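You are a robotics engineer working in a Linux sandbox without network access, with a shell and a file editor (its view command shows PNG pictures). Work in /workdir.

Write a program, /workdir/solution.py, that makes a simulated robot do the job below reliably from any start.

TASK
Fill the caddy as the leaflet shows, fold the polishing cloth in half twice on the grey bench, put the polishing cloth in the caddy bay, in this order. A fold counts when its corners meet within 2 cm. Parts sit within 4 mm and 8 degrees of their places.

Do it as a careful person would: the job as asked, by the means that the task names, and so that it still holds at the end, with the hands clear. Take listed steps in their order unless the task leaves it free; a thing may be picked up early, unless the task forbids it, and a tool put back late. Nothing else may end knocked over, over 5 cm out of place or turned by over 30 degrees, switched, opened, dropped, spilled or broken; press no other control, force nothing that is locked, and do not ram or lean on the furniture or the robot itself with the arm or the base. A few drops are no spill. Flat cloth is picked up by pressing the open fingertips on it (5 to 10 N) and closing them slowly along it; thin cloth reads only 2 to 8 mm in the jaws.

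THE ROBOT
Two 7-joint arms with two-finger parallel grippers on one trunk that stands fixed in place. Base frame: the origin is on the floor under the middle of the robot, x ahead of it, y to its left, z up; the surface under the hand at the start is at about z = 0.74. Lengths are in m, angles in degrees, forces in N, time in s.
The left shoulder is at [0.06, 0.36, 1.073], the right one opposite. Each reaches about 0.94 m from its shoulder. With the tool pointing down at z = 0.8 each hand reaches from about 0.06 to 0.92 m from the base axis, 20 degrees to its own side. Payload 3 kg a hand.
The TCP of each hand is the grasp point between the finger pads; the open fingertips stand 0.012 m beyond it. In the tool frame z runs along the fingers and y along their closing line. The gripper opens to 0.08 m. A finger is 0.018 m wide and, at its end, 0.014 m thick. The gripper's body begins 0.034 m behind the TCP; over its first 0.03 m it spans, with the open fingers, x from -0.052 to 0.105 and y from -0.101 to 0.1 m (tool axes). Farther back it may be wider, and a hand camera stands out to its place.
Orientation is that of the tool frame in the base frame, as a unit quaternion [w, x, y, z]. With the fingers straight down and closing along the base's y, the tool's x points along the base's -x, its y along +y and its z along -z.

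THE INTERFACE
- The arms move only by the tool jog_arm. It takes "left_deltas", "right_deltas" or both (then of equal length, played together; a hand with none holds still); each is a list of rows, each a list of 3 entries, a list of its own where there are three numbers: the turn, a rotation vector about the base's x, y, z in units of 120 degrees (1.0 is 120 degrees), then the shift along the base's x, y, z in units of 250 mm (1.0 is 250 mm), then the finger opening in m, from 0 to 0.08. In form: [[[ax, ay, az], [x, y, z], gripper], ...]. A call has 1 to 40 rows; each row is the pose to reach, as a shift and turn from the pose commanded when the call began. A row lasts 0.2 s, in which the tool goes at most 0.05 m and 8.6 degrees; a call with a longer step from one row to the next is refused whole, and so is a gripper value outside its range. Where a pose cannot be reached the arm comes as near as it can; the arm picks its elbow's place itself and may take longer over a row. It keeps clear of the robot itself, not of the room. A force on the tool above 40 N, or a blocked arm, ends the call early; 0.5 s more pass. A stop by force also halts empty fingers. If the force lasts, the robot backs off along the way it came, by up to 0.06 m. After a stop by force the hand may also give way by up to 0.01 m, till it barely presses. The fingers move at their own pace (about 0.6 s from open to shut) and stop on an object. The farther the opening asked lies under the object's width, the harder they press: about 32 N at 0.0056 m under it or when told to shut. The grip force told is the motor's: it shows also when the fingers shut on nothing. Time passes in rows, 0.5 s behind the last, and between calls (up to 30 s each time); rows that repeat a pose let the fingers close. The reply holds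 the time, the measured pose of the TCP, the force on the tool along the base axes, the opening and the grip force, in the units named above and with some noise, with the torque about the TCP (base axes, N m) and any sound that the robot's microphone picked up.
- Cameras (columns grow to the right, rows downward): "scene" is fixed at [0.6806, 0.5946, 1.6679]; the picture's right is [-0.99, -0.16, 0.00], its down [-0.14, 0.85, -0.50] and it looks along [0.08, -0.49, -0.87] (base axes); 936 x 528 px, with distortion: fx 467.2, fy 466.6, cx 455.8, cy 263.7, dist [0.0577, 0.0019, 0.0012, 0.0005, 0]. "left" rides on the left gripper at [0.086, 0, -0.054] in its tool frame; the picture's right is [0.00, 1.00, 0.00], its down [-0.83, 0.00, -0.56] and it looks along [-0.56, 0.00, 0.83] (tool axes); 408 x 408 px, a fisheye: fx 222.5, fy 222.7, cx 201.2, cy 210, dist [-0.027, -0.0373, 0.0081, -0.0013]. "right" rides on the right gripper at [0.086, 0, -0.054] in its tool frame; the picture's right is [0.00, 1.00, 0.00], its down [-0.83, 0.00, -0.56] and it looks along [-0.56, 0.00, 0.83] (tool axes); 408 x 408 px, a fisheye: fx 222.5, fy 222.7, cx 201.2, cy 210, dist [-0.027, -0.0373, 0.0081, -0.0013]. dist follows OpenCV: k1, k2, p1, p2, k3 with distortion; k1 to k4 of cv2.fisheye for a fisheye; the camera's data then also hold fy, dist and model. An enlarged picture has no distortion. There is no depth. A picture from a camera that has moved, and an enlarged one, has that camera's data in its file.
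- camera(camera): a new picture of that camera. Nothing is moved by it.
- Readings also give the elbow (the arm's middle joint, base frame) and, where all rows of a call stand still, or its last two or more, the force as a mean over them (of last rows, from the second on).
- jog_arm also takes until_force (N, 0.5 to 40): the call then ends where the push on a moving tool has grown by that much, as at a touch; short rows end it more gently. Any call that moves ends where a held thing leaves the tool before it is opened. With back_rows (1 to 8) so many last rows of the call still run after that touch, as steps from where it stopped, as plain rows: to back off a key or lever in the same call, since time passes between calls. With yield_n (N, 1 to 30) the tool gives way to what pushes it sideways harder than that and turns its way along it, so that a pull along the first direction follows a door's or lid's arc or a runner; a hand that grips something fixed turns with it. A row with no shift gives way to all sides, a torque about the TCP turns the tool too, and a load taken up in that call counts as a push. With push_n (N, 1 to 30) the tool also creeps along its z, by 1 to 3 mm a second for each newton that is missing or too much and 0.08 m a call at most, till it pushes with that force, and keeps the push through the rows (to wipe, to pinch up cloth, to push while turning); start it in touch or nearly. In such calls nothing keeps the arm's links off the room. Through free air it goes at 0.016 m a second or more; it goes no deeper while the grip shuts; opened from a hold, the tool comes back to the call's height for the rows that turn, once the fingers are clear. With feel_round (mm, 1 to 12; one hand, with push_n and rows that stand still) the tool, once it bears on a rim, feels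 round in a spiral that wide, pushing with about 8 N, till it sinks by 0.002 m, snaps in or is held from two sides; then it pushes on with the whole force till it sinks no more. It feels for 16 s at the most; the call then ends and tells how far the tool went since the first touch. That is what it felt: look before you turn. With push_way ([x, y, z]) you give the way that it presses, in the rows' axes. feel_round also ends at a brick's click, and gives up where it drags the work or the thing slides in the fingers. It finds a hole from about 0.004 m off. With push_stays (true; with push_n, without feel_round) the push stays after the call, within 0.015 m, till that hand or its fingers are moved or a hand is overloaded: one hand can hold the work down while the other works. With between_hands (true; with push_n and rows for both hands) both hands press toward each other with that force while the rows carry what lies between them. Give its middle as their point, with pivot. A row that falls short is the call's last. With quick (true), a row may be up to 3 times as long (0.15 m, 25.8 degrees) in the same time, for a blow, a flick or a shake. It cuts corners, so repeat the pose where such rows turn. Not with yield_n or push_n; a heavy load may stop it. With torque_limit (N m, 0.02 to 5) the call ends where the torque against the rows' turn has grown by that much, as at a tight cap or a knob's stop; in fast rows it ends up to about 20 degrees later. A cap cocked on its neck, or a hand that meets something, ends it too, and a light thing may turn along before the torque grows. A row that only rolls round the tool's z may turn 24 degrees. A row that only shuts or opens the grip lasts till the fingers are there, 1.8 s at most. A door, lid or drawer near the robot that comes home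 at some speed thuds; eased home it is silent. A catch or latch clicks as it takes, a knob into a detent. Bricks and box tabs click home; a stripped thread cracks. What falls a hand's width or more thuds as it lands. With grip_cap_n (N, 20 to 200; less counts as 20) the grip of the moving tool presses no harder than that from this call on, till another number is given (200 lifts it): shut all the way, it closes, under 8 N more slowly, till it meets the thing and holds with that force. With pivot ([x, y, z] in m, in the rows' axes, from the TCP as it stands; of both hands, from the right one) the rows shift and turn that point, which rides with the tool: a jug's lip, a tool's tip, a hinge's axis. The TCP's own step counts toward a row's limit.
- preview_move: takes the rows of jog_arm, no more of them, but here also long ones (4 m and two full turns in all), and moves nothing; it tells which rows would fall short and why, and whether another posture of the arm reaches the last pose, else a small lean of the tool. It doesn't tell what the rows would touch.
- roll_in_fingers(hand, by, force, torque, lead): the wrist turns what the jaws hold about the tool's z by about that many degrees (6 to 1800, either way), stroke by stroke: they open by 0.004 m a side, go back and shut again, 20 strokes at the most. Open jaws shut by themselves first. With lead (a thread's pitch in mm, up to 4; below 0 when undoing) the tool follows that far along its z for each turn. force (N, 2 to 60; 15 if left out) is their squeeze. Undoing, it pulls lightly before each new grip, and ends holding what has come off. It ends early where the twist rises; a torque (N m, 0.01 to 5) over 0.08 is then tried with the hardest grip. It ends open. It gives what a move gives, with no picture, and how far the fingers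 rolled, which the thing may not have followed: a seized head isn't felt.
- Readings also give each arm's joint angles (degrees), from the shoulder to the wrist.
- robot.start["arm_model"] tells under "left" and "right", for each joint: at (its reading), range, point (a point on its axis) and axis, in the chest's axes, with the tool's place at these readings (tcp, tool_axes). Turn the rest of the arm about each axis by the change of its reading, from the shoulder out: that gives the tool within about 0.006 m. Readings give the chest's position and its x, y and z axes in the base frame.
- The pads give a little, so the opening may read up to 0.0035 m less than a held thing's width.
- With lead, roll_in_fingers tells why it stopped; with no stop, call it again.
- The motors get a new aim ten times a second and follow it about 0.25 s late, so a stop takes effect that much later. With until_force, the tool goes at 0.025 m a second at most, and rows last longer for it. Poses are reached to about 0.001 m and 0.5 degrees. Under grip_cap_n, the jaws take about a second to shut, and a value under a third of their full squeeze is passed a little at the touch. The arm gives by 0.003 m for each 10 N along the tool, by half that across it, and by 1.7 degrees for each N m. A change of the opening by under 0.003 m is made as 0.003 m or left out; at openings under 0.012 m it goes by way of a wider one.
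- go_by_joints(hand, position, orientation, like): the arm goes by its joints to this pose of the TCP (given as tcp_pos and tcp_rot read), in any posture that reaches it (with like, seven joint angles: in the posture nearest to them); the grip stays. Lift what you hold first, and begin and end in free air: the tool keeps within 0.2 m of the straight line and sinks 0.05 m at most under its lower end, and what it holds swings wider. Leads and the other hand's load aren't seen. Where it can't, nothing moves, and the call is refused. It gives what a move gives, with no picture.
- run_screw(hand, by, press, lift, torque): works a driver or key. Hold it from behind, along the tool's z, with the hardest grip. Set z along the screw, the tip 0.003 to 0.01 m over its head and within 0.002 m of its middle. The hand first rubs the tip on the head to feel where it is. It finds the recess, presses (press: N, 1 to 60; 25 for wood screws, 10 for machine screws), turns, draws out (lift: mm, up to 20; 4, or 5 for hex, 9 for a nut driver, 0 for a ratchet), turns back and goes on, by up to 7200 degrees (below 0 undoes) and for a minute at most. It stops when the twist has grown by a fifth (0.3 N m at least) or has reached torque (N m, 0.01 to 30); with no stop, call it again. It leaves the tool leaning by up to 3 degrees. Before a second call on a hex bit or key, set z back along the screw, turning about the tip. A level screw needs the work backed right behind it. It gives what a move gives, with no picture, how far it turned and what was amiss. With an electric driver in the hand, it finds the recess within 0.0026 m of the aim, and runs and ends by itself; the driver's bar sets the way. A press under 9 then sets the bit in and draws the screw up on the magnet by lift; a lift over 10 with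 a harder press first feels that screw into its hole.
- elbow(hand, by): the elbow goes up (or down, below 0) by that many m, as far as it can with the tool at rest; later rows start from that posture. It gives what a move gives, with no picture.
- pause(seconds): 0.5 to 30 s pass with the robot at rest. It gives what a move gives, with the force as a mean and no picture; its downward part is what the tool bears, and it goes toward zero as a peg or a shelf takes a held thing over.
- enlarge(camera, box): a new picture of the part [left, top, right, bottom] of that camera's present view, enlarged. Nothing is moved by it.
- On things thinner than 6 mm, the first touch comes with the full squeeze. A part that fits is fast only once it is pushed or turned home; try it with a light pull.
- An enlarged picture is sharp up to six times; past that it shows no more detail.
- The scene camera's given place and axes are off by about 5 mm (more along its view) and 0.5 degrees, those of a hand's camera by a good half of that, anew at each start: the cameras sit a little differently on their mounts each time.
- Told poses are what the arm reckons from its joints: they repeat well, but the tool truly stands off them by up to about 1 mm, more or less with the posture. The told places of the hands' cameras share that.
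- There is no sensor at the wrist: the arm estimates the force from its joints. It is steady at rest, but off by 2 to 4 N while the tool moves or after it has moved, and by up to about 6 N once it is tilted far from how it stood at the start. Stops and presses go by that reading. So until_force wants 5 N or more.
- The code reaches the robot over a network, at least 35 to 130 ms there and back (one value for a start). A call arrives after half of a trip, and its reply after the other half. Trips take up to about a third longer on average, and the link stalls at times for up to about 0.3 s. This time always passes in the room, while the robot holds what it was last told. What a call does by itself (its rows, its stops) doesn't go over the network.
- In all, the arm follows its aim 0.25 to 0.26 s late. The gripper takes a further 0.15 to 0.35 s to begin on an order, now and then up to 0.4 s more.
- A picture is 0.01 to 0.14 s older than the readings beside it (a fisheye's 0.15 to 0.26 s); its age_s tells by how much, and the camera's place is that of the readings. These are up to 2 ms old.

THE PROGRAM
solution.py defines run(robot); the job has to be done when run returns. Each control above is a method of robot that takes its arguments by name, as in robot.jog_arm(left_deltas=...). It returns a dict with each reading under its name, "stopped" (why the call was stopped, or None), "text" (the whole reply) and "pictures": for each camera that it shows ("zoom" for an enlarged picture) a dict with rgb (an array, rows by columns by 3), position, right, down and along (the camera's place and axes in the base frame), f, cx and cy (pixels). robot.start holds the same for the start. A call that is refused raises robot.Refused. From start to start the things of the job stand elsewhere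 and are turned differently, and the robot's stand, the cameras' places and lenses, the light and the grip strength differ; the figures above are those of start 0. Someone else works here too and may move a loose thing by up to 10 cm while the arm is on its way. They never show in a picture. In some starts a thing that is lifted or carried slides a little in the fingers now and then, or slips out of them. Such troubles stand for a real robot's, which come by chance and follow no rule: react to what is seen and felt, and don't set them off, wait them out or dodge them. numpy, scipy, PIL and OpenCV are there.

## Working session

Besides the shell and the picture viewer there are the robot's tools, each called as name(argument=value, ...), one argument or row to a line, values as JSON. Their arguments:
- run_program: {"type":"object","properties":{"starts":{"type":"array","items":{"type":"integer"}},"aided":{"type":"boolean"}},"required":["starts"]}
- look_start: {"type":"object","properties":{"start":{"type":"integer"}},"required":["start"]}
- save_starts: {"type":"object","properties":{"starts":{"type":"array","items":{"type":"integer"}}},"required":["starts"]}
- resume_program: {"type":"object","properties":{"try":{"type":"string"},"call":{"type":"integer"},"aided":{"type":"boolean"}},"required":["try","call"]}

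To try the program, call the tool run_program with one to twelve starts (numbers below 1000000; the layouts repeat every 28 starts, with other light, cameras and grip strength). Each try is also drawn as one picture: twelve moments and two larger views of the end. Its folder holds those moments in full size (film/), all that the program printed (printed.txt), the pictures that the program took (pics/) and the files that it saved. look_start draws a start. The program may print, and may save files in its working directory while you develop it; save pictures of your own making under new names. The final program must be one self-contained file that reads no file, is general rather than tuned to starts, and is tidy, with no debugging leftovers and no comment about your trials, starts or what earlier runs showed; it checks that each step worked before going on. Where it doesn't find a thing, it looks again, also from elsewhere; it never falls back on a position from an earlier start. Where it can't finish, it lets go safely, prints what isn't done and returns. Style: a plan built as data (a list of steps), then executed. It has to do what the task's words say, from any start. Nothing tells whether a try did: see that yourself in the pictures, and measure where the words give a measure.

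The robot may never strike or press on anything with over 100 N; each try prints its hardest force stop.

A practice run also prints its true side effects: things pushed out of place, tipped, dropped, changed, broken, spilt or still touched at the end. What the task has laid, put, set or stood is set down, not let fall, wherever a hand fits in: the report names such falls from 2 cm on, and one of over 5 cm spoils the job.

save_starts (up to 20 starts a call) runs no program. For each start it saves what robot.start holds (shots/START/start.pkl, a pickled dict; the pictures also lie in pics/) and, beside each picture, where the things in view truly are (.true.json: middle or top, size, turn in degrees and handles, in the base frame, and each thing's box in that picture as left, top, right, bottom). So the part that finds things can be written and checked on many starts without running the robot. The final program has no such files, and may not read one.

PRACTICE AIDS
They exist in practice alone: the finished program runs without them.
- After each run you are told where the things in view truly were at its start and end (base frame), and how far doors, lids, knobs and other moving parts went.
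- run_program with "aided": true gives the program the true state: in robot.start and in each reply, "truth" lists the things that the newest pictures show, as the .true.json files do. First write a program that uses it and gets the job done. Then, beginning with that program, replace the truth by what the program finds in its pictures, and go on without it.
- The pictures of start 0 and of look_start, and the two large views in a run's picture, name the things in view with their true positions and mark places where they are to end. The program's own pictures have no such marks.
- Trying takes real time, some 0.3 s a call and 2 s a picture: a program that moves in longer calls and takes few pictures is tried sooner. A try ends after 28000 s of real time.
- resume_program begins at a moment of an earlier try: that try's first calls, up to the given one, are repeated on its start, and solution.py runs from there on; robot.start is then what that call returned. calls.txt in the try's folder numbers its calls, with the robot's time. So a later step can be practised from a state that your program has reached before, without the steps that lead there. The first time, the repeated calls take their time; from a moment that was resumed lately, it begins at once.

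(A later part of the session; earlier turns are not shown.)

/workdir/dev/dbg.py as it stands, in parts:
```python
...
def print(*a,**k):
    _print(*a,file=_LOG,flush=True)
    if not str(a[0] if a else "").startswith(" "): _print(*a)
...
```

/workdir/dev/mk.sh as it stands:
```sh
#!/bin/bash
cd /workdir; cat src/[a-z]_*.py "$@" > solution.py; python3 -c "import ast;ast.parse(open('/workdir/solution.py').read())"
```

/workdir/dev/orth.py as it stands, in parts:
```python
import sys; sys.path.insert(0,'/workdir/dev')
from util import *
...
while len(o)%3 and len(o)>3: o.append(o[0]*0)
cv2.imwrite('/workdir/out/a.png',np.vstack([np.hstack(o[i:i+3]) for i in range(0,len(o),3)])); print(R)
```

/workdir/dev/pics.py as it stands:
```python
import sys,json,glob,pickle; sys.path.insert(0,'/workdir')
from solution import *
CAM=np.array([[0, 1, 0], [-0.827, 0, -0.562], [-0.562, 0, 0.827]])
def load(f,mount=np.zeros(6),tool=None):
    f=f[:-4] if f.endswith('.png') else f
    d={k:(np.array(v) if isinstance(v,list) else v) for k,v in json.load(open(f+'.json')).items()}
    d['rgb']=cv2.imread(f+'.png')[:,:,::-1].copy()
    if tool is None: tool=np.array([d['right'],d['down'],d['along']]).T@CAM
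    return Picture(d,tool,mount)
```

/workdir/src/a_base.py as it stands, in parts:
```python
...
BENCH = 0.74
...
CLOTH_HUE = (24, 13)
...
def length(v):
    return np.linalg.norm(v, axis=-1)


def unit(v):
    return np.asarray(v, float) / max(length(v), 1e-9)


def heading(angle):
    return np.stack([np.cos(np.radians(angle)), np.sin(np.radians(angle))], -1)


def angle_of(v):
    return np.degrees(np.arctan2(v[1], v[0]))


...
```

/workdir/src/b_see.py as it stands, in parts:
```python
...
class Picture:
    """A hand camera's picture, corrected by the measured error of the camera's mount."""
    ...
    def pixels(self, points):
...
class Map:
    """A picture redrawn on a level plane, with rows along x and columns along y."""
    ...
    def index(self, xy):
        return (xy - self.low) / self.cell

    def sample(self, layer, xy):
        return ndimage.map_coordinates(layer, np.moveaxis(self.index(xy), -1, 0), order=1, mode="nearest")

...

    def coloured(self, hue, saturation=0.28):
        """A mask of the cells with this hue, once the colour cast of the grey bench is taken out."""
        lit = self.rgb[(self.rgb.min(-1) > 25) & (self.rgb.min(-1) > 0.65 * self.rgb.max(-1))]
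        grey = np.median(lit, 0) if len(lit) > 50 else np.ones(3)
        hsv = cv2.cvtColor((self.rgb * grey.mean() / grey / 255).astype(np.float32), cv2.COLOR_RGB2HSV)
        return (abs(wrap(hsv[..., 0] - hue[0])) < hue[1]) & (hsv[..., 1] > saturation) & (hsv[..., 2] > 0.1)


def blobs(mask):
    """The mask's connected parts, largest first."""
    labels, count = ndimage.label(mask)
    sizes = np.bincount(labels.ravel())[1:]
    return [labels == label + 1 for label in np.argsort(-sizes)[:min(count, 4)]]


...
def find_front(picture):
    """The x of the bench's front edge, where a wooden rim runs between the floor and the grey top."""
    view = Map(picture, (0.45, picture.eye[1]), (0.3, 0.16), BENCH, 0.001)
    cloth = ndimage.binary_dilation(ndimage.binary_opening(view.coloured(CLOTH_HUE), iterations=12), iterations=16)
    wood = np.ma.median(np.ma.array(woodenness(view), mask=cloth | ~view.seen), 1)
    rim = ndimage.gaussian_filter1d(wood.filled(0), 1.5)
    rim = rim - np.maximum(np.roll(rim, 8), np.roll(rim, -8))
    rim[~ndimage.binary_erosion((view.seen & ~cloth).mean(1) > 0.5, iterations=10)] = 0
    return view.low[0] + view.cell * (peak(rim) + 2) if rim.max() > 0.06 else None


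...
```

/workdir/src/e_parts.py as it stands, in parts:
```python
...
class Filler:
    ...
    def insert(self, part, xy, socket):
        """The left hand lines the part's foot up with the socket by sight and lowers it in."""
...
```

```bash
cd /workdir; python3 - <<'E'
s=open('src/b_see.py').read()
s=s.replace("    cloth = ndimage.binary_dilation(ndimage.binary_opening(view.coloured(CLOTH_HUE), iterations=12), iterations=16)\n","    cloth = ndimage.binary_dilation(ndimage.binary_opening(view.cloth, iterations=4), iterations=16)\n")
s=s.replace('''(hsv[..., 1] > saturation) & (hsv[..., 2] > 0.1)
''','''(hsv[..., 1] > saturation) & (hsv[..., 2] > darkest)

    @property
    def cloth(self):
        return self.coloured(CLOTH_HUE, 0.45, 0.04)
''').replace("def coloured(self, hue, saturation=0.28):","def coloured(self, hue, saturation=0.28, darkest=0.1):")
open('src/b_see.py','w').write(s)
E
cat > src/c_cloth.py <<'E'
# ---------------------------------------------------------------- the cloth

@dataclass(frozen=True)
class Corner:
    """A bend of the cloth's outline."""
    tip: np.ndarray
    edges: np.ndarray     # the ways along the outline from the tip: counter-clockwise, then clockwise
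    flaw: float           # about 1 or less for a square, sharp and smooth corner


class Cloth:
    """The cloth as one picture shows it: its outline, counter-clockwise and a millimetre a step."""

    def __init__(self, view, mask):
        self.view, self.mask = view, mask
        self.whole = view.seen[ndimage.binary_dilation(mask, iterations=3)].all() and not (
            mask[[0, -1]].any() or mask[:, [0, -1]].any())
        self.area = mask.sum() * view.cell ** 2
        self.centre = view.xy[mask].mean(0)
        border = max(cv2.findContours(mask.astype(np.uint8), cv2.RETR_EXTERNAL, cv2.CHAIN_APPROX_NONE)[0], key=len)
        border = ndimage.gaussian_filter1d(view.low + view.cell * border[:, 0, ::-1], 1.5, axis=0, mode="wrap")
        run = np.r_[0, np.cumsum(length(np.diff(border, axis=0)))]
        self.outline = np.stack([np.interp(np.arange(0, run[-1], 0.001), run, values) for values in border.T], -1)
        self.yaw = cv2.minAreaRect((1000 * self.outline).astype(np.float32))[2]
        smooth = ndimage.gaussian_filter(view.light, 1.5)
        self.relief = np.hypot(*np.gradient(smooth)) * ndimage.binary_erosion(mask, iterations=6)

    def corner(self, index):
        """The corner that the straight runs on both sides of this point of the outline make."""
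        runs = [self.outline.take(index + sign * np.arange(6, 32), 0, mode="wrap") for sign in (1, -1)]
        edges = np.array([unit(np.polyfit(np.arange(len(run)), run, 1)[0]) for run in runs])
        middles = [run.mean(0) for run in runs]
        along = np.linalg.lstsq((edges * [[1], [-1]]).T, middles[1] - middles[0], rcond=None)[0]
        tip = middles[0] + along[0] * edges[0]
        angle = (angle_of(edges[1]) - angle_of(edges[0])) % 360
        crooked = max(np.std(run @ [-edge[1], edge[0]]) for run, edge in zip(runs, edges))
        blunt = length(self.outline - tip).min()
        relief = self.relief[length(self.view.xy - tip) < 0.04]
        flaw = length([(angle - 90) / 20, crooked / 0.001, blunt / 0.005, relief.max(initial=0) / 0.05])
        return Corner(tip if blunt < 0.008 else self.outline[index], edges, flaw)

    def corners(self):
        """All sharp outward bends of the outline, those most like a true corner first."""
        ahead, behind = (np.roll(self.outline, shift, 0) - self.outline for shift in (-16, 16))
        bend = 180 - (angle_of(behind.T) - angle_of(ahead.T)) % 360
        tops = np.flatnonzero((bend > 45) & (bend == ndimage.maximum_filter1d(bend, 25, mode="wrap")))
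        found = [self.corner(index) for index in tops if self.view.sample(self.view.seen * 1.0, self.outline[[index]]) == 1]
        return sorted(found, key=lambda corner: corner.flaw)

    def facing(self, way):
        """The heading of the side of the cloth's box that is nearest to this one."""
        return way + (self.yaw - way + 45) % 90 - 45

    def quad(self, way=0.0):
        """The four outermost corners, seen along the way: near left, near right, far right, far left."""
        return [self.corner(np.argmax(self.outline @ heading(self.facing(way) + turn))) for turn in (135, 225, 315, 45)]

    def extent(self, way):
        """The least and the greatest reach of the outline along this heading."""
        reach = self.outline @ heading(way)
        return reach.min(), reach.max()


def find_cloth(picture, middle, z=BENCH + 0.002):
    view = Map(picture, middle, 0.32, z, 0.001)
    mask = ndimage.binary_closing(ndimage.binary_opening(view.cloth & view.seen), iterations=2)
    found = blobs(ndimage.binary_fill_holes(mask))
    return Cloth(view, found[0]) if found and found[0].sum() > 2000 else None


E
dev/mk.sh; cat > dev/cl.py <<'E'
import sys; sys.path.insert(0,'/workdir/dev')
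from pics import *
def draw(c,truth=None,half=0.24,quad=False):
    v=c.view; im=np.ascontiguousarray(np.clip(v.rgb*1.3,0,255)[...,::-1].astype(np.uint8)); im[~v.seen]//=2
    P=lambda xy: tuple(int(round(a)) for a in v.index(np.asarray(xy)[:2])[::-1])
    for p in c.outline[::4]: im[P(p)[::-1]]=(0,255,0)
    for k in (c.quad() if quad else c.corners()):
        for e in k.edges: cv2.line(im,P(k.tip),P(k.tip+e*0.03),(255,255,0),1)
        cv2.putText(im,f"{k.flaw:.1f}",P(k.tip-(k.edges.sum(0))*0.014),0,0.5,(0,255,255),1)
    for i,t in enumerate(truth if truth is not None else []): cv2.circle(im,P(t),4,(255,0,255),1)
    cx,cy=P(c.centre); n=int(half/v.cell); im=np.pad(im,((n,n),(n,n),(0,0)))[cy:cy+2*n,cx:cx+2*n]
    return im
def sheet(ims,cols,out='/workdir/out/a.png'):
    ims=ims+[np.zeros_like(ims[0])]*(-len(ims)%cols)
    cv2.imwrite(out,np.vstack([np.hstack(ims[i:i+cols]) for i in range(0,len(ims),cols)]))
E
python3 - <<'E'
import sys,time; sys.path.insert(0,'/workdir/dev')
from cl import *
ims=[]
Picture.shows=lambda s,p:(lambda uv:(uv>1).all(-1)&(uv<np.array(s.data["rgb"].shape[1::-1])-2).all(-1))(s.pixels(p))
for f in "040_start17/pics/084_zoom 040_start17/pics/087_zoom 009_start17/pics/116_left 020_start17/pics/120_zoom 021_start17/pics/156_zoom 025_start17/pics/196_zoom 034_start17/pics/220_zoom 044_start7/pics/003_right 044_start22/pics/003_right 044_start22/pics/006_right 044_start22/pics/021_left 010_start17/pics/131_right".split():
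    p=load('runs/'+f); t=time.time(); c=find_cloth(p,(0.52,0)); 
    if c: k=c.corners(); print(f,c.whole,round(c.area,4),round(time.time()-t,2),[(x.tip.round(3).tolist(),round(x.flaw,1)) for x in k[:5]]); ims.append(draw(c,half=0.2))
sheet(ims,4)
E
```

```text
040_start17/pics/084_zoom False 0.0206 0.36 [([0.643, 0.061], np.float64(1.7)), ([0.5, -0.08], np.float64(2.1)), ([0.534, -0.101], np.float64(2.2)), ([0.498, 0.018], np.float64(3.9)), ([0.56, 0.122], np.float64(5.3))]
040_start17/pics/087_zoom False 0.02 0.21 [([0.514, -0.062], np.float64(0.5)), ([0.643, 0.061], np.float64(0.8)), ([0.56, 0.124], np.float64(2.7)), ([0.495, 0.019], np.float64(4.0)), ([0.576, 0.083], np.float64(5.4))]
009_start17/pics/116_left True 0.0739 0.21 [([0.39, 0.098], np.float64(0.5)), ([0.418, -0.181], np.float64(0.7)), ([0.681, -0.182], np.float64(1.9)), ([0.669, -0.18], np.float64(3.2)), ([0.638, 0.106], np.float64(3.9))]
020_start17/pics/120_zoom True 0.0226 0.32 [([0.605, -0.07], np.float64(1.3)), ([0.483, 0.106], np.float64(2.1)), ([0.415, 0.06], np.float64(2.6)), ([0.638, 0.028], np.float64(2.7)), ([0.417, 0.025], np.float64(3.7))]
021_start17/pics/156_zoom True 0.0782 0.32 [([0.658, -0.187], np.float64(0.5)), ([0.374, -0.194], np.float64(0.6)), ([0.379, 0.089], np.float64(0.9)), ([0.533, -0.189], np.float64(2.7)), ([0.541, 0.094], np.float64(3.6))]
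025_start17/pics/196_zoom True 0.0435 0.31 [([0.367, 0.018], np.float64(0.5)), ([0.37, -0.128], np.float64(0.6)), ([0.661, 0.02], np.float64(0.8)), ([0.667, -0.124], np.float64(0.9))]
034_start17/pics/220_zoom True 0.0212 0.31 [([0.605, -0.126], np.float64(0.9)), ([0.468, 0.028], np.float64(1.0)), ([0.461, -0.126], np.float64(1.2)), ([0.605, 0.021], np.float64(1.3))]
044_start7/pics/003_right True 0.0194 0.33 [([0.635, 0.061], np.float64(0.7)), ([0.561, 0.112], np.float64(2.3)), ([0.528, -0.09], np.float64(2.7)), ([0.5, 0.119], np.float64(3.0)), ([0.493, 0.019], np.float64(3.7))]
044_start22/pics/003_right True 0.0208 0.33 [([0.594, 0.012], np.float64(0.5)), ([0.52, 0.068], np.float64(1.7)), ([0.453, 0.075], np.float64(2.1)), ([0.445, -0.139], np.float64(2.3)), ([0.484, -0.145], np.float64(2.4))]
044_start22/pics/006_right True 0.0206 0.33 [([0.595, 0.011], np.float64(0.8)), ([0.523, 0.066], np.float64(1.5)), ([0.447, -0.14], np.float64(2.5)), ([0.454, 0.072], np.float64(2.6)), ([0.489, -0.145], np.float64(2.9))]
044_start22/pics/021_left True 0.02 0.32 [([0.595, 0.011], np.float64(0.8)), ([0.524, 0.059], np.float64(1.3)), ([0.531, 0.03], np.float64(2.6)), ([0.455, 0.071], np.float64(2.7)), ([0.449, -0.138], np.float64(3.6))]
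010_start17/pics/131_right True 0.0712 0.33 [([0.394, 0.101], np.float64(0.6)), ([0.515, 0.108], np.float64(0.9)), ([0.513, -0.181], np.float64(2.0)), ([0.668, -0.183], np.float64(2.7)), ([0.673, 0.087], np.float64(2.8))]
```

View /workdir/out/a.png

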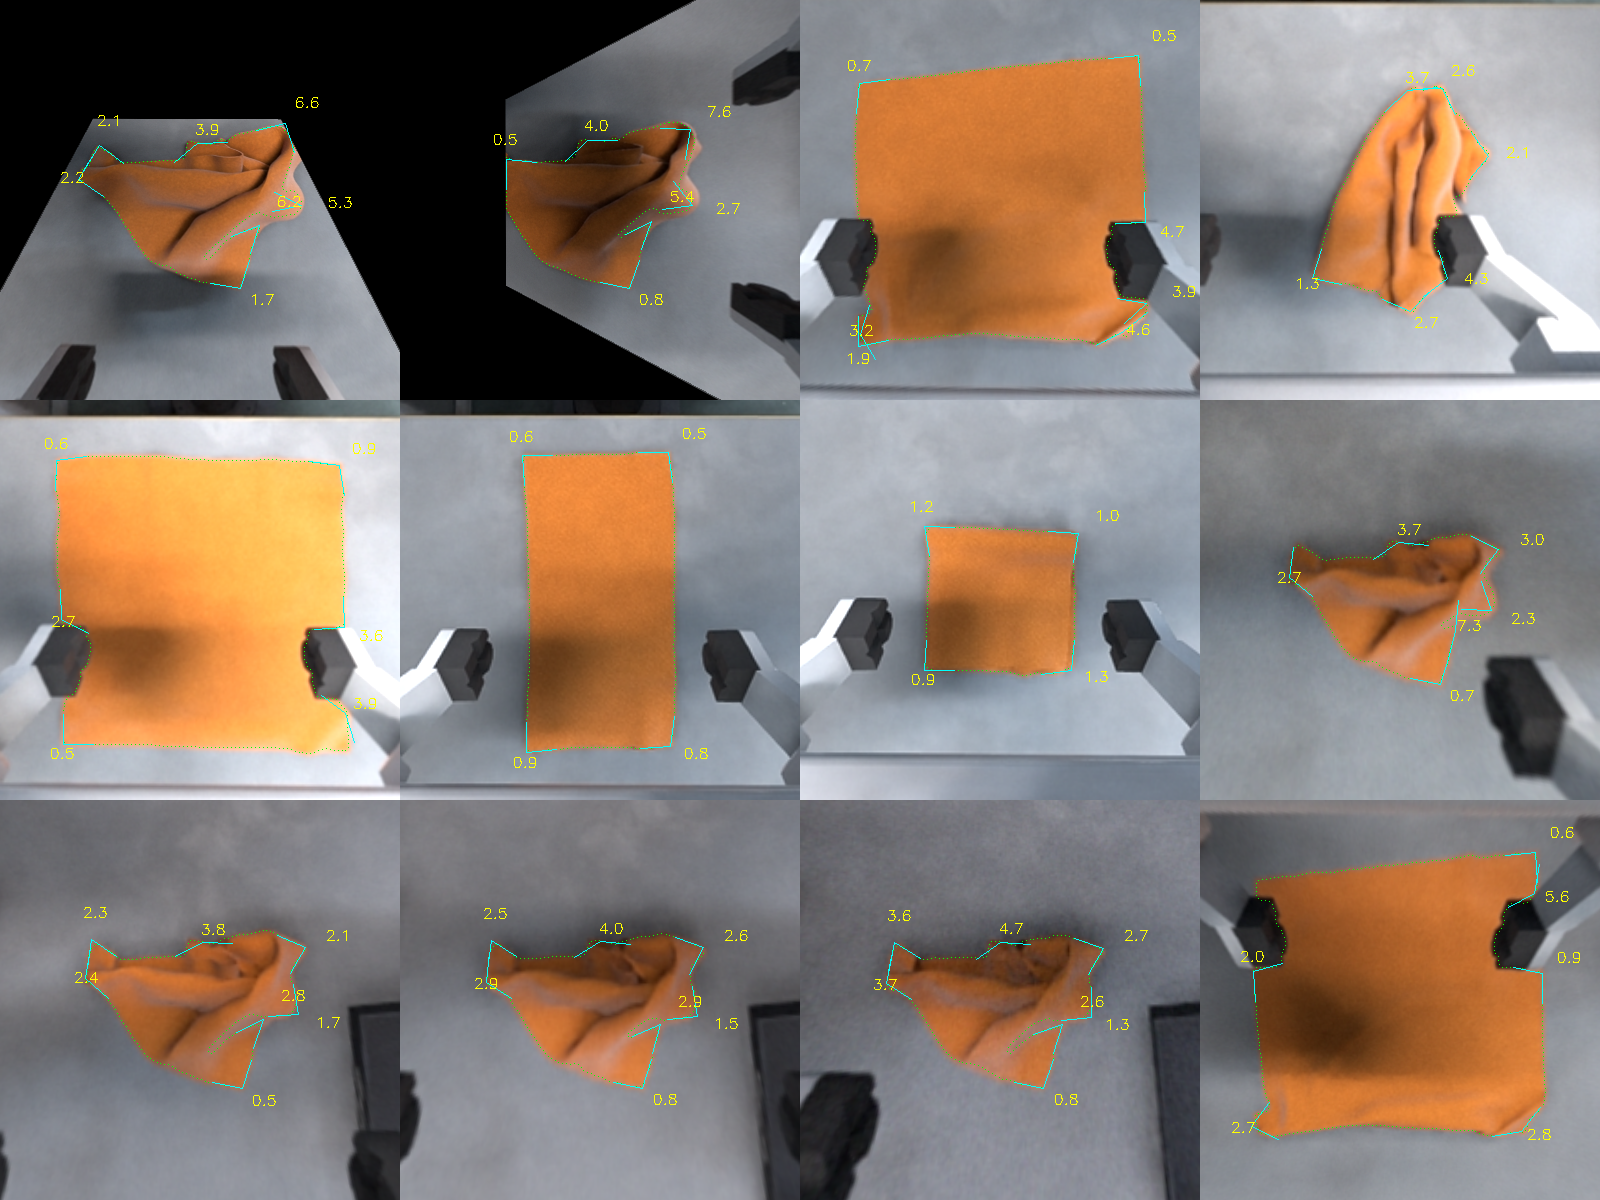

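```bash
cd /workdir; for r in 019 020 021 022 023 041; do echo "#### $r"; sed -n '/^def run/,$p' runs/${r}_start17/solution.py | head -16 | cut -c1-230 | tail -n +3 | head -$([ $r = 021 ] && echo 14 || echo 0); grep CLOTH runs/${r}_start17/printed.txt | cut -c1-200 | sed -n '1p;$p'; done; grep CLOTH runs/041_start17/printed.txt | cut -c1-200;  grep -l "diag" runs/0[0-4]*/solution.py | head -3; cat dev/e15.py
```

```text
#### 019
 CLOTH [[573, 102, 746], [510, 59, 741], [499, -83, 741], [645, 63, 741]] top 0.792 open 0.25 sides [ 76. 142. 206.  82.] diag [199. 135.]
 CLOTH [[573, 102, 746], [510, 59, 741], [499, -83, 741], [645, 63, 741]] top 0.792 open 0.25 sides [ 76. 142. 206.  82.] diag [199. 135.]
#### 020
 CLOTH [[573, 102, 746], [510, 59, 741], [499, -83, 741], [645, 63, 741]] top 0.792 open 0.25 sides [ 76. 142. 206.  82.] diag [199. 135.]
 CLOTH [[529, 81, 751], [621, 0, 741], [627, -3, 741], [574, 58, 765]] top 0.78 open 0.29 sides [123.   7.  84.  52.] diag [129.  78.]
#### 021
    oc=truth(rig)
    a,b=oc[0,:2],oc[1,:2]; e=unit(a-b); f=np.array([e[1],-e[0]]); fa=angle_of(f)
    P=pair(at(a-e*0.018+f*0.033,Z0+0.014),at(b+e*0.018+f*0.033,Z0+0.014),fa,0.042); w=np.linalg.norm(a-b)-0.036
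    pinch2(rig,P); close_up(rig); truth(rig)
    if min(rig.last[h+"_grip_width"] for h in SHOULDER)<0.001: return
    rig.move(**{h:p.but(grip=0).up(0.04) for h,p in P.items()},step=0.02)
    carry(rig,[(front+0.2,1.0),(front+0.36,1.05)],w,y,step=0.03); close_up(rig); truth(rig)
    carry(rig,[(front+0.20,0.86),(front+0.09,0.785)],w,y,step=0.025); close_up(rig); truth(rig)
    carry(rig,[(front+0.10,0.758)],w,y,step=0.01)
    rig.play({h:[rig.pose[h]]*3 for h in SHOULDER},push_n=4); close_up(rig); truth(rig)
    rig.play({h:[rig.pose[h].shifted([-0.005*k,0,0]).but(grip=min(0.05,0.01*k)) for k in range(1,9)] for h in SHOULDER},push_n=4); close_up(rig); truth(rig)
    park(rig); top_view(rig,front+0.17,y)
 CLOTH [[405, 83, 741], [410, -201, 744], [635, -165, 741], [688, 115, 745]] top 0.76 open 0.85 sides [284. 228. 285. 285.] diag [338. 421.]
 CLOTH [[376, 94, 741], [374, -195, 742], [663, -188, 741], [665, 102, 745]] top 0.747 open 0.97 sides [289. 289. 290. 289.] diag [402. 416.]
#### 022
 CLOTH [[376, 94, 741], [374, -195, 742], [663, -188, 741], [665, 102, 745]] top 0.747 open 0.97 sides [289. 289. 290. 289.] diag [402. 416.]
 CLOTH [[488, -29, 741], [461, -74, 741], [518, -58, 741], [496, -11, 742]] top 0.772 open 0.28 sides [52. 59. 52. 20.] diag [42. 72.]
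#### 023
 CLOTH [[305, 96, 639], [294, -196, 642], [302, -194, 640], [314, 99, 640]] top 0.786 open 0.08 sides [292.   8. 293.  10.] diag [290. 296.]
 CLOTH [[397, 96, 744], [395, -198, 743], [397, -196, 741], [399, 99, 741]] top 0.751 open 0.52 sides [294.   3. 295.   5.] diag [292. 297.]
#### 041
 CLOTH [[576, 103, 741], [509, 59, 741], [500, -84, 741], [632, 66, 741]] top 0.788 open 0.25 sides [ 80. 143. 200.  67.] diag [202. 123.]
 CLOTH [[602, 160, 741], [529, 118, 741], [582, 32, 741], [624, 199, 924]] top 0.938 open 0.21 sides [ 84. 101. 251. 188.] diag [130. 222.]
 CLOTH [[576, 103, 741], [509, 59, 741], [500, -84, 741], [632, 66, 741]] top 0.788 open 0.25 sides [ 80. 143. 200.  67.] diag [202. 123.]
 CLOTH [[576, 103, 741], [509, 59, 741], [511, -101, 741], [634, 79, 814]] top 0.828 open 0.29 sides [ 80. 160. 230.  96.] diag [214. 146.]
 CLOTH [[576, 103, 741], [509, 59, 741], [554, -109, 741], [624, 119, 865]] top 0.879 open 0.28 sides [ 80. 174. 269. 134.] diag [213. 179.]
 CLOTH [[577, 105, 741], [510, 59, 741], [617, -94, 746], [624, 149, 884]] top 0.898 open 0.29 sides [ 81. 187. 280. 157.] diag [203. 204.]
 CLOTH [[589, 119, 741], [515, 78, 741], [650, -62, 752], [624, 168, 904]] top 0.918 open 0.26 sides [ 85. 195. 277. 174.] diag [191. 216.]
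 CLOTH [[602, 160, 741], [529, 118, 741], [582, 32, 741], [624, 199, 924]] top 0.938 open 0.21 sides [ 84. 101. 251. 188.] diag [130. 222.]
runs/006_start17/solution.py
runs/007_start17/solution.py
runs/008_start17/solution.py

def run(robot):
    rig = Rig(robot); rig.truth = robot.start["truth"]; front=0.338; y=-0.05
    oc=truth(rig); a,b=oc[3,:2],oc[2,:2]; e=unit(a-b); f=np.array([e[1],-e[0]]); fa=angle_of(f)
    P=pair(at(a-e*0.018-f*0.015,Z0+0.014),at(b+[0.014,0.008],Z0+0.014),fa,0.04)
    pinch2(rig,P); close_up(rig); truth(rig)
    rig.move(**{h:p.but(grip=0).up(0.04) for h,p in P.items()},step=0.02)
    carry(rig,[(front+0.12,1.07)],0.19,y,step=0.03)
    carry(rig,[(front+0.12,1.07)],0.30,y,step=0.003,until_force=5)
    w=np.linalg.norm(rig.pose["left"].p-rig.pose["right"].p)-0.004; print("w",w); rig.look("scene"); truth(rig)
    carry(rig,[(front+0.0,1.05),(front+0.17,0.87),(front+0.25,0.81),(front+0.26,0.765)],w,y,step=0.03); truth(rig)
    rig.move(**{h:rig.pose[h].but(grip=0.04) for h in SHOULDER}); park(rig)
    oc=top_view(rig,front+0.17,y)
    a,b=oc[0,:2],oc[1,:2]; e=unit(a-b); f=np.array([e[1],-e[0]]); fa=angle_of(f)
    P=pair(at(a-e*0.018+f*0.031,Z0+0.014),at(b+e*0.018+f*0.031,Z0+0.014),fa,0.036); w=np.linalg.norm(a-b)-0.036
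    pinch2(rig,P); close_up(rig); truth(rig)
    rig.move(**{h:p.but(grip=0).up(0.04) for h,p in P.items()},step=0.02)
    carry(rig,[(front+0.2,1.0),(front+0.36,1.05)],w,y,step=0.03); close_up(rig); truth(rig)
    carry(rig,[(front+0.20,0.86),(front+0.09,0.785)],w,y,step=0.025); close_up(rig); truth(rig)
    carry(rig,[(front+0.10,0.758)],w,y,step=0.01)
    rig.play({h:[rig.pose[h]]*3 for h in SHOULDER},push_n=5); close_up(rig); truth(rig)
    rig.play({h:[rig.pose[h].shifted([-0.005*k,0,0]).but(grip=min(0.05,0.01*k)) for k in range(1,9)] for h in SHOULDER},push_n=5); close_up(rig); truth(rig)
    park(rig); top_view(rig,front+0.17,y)
```

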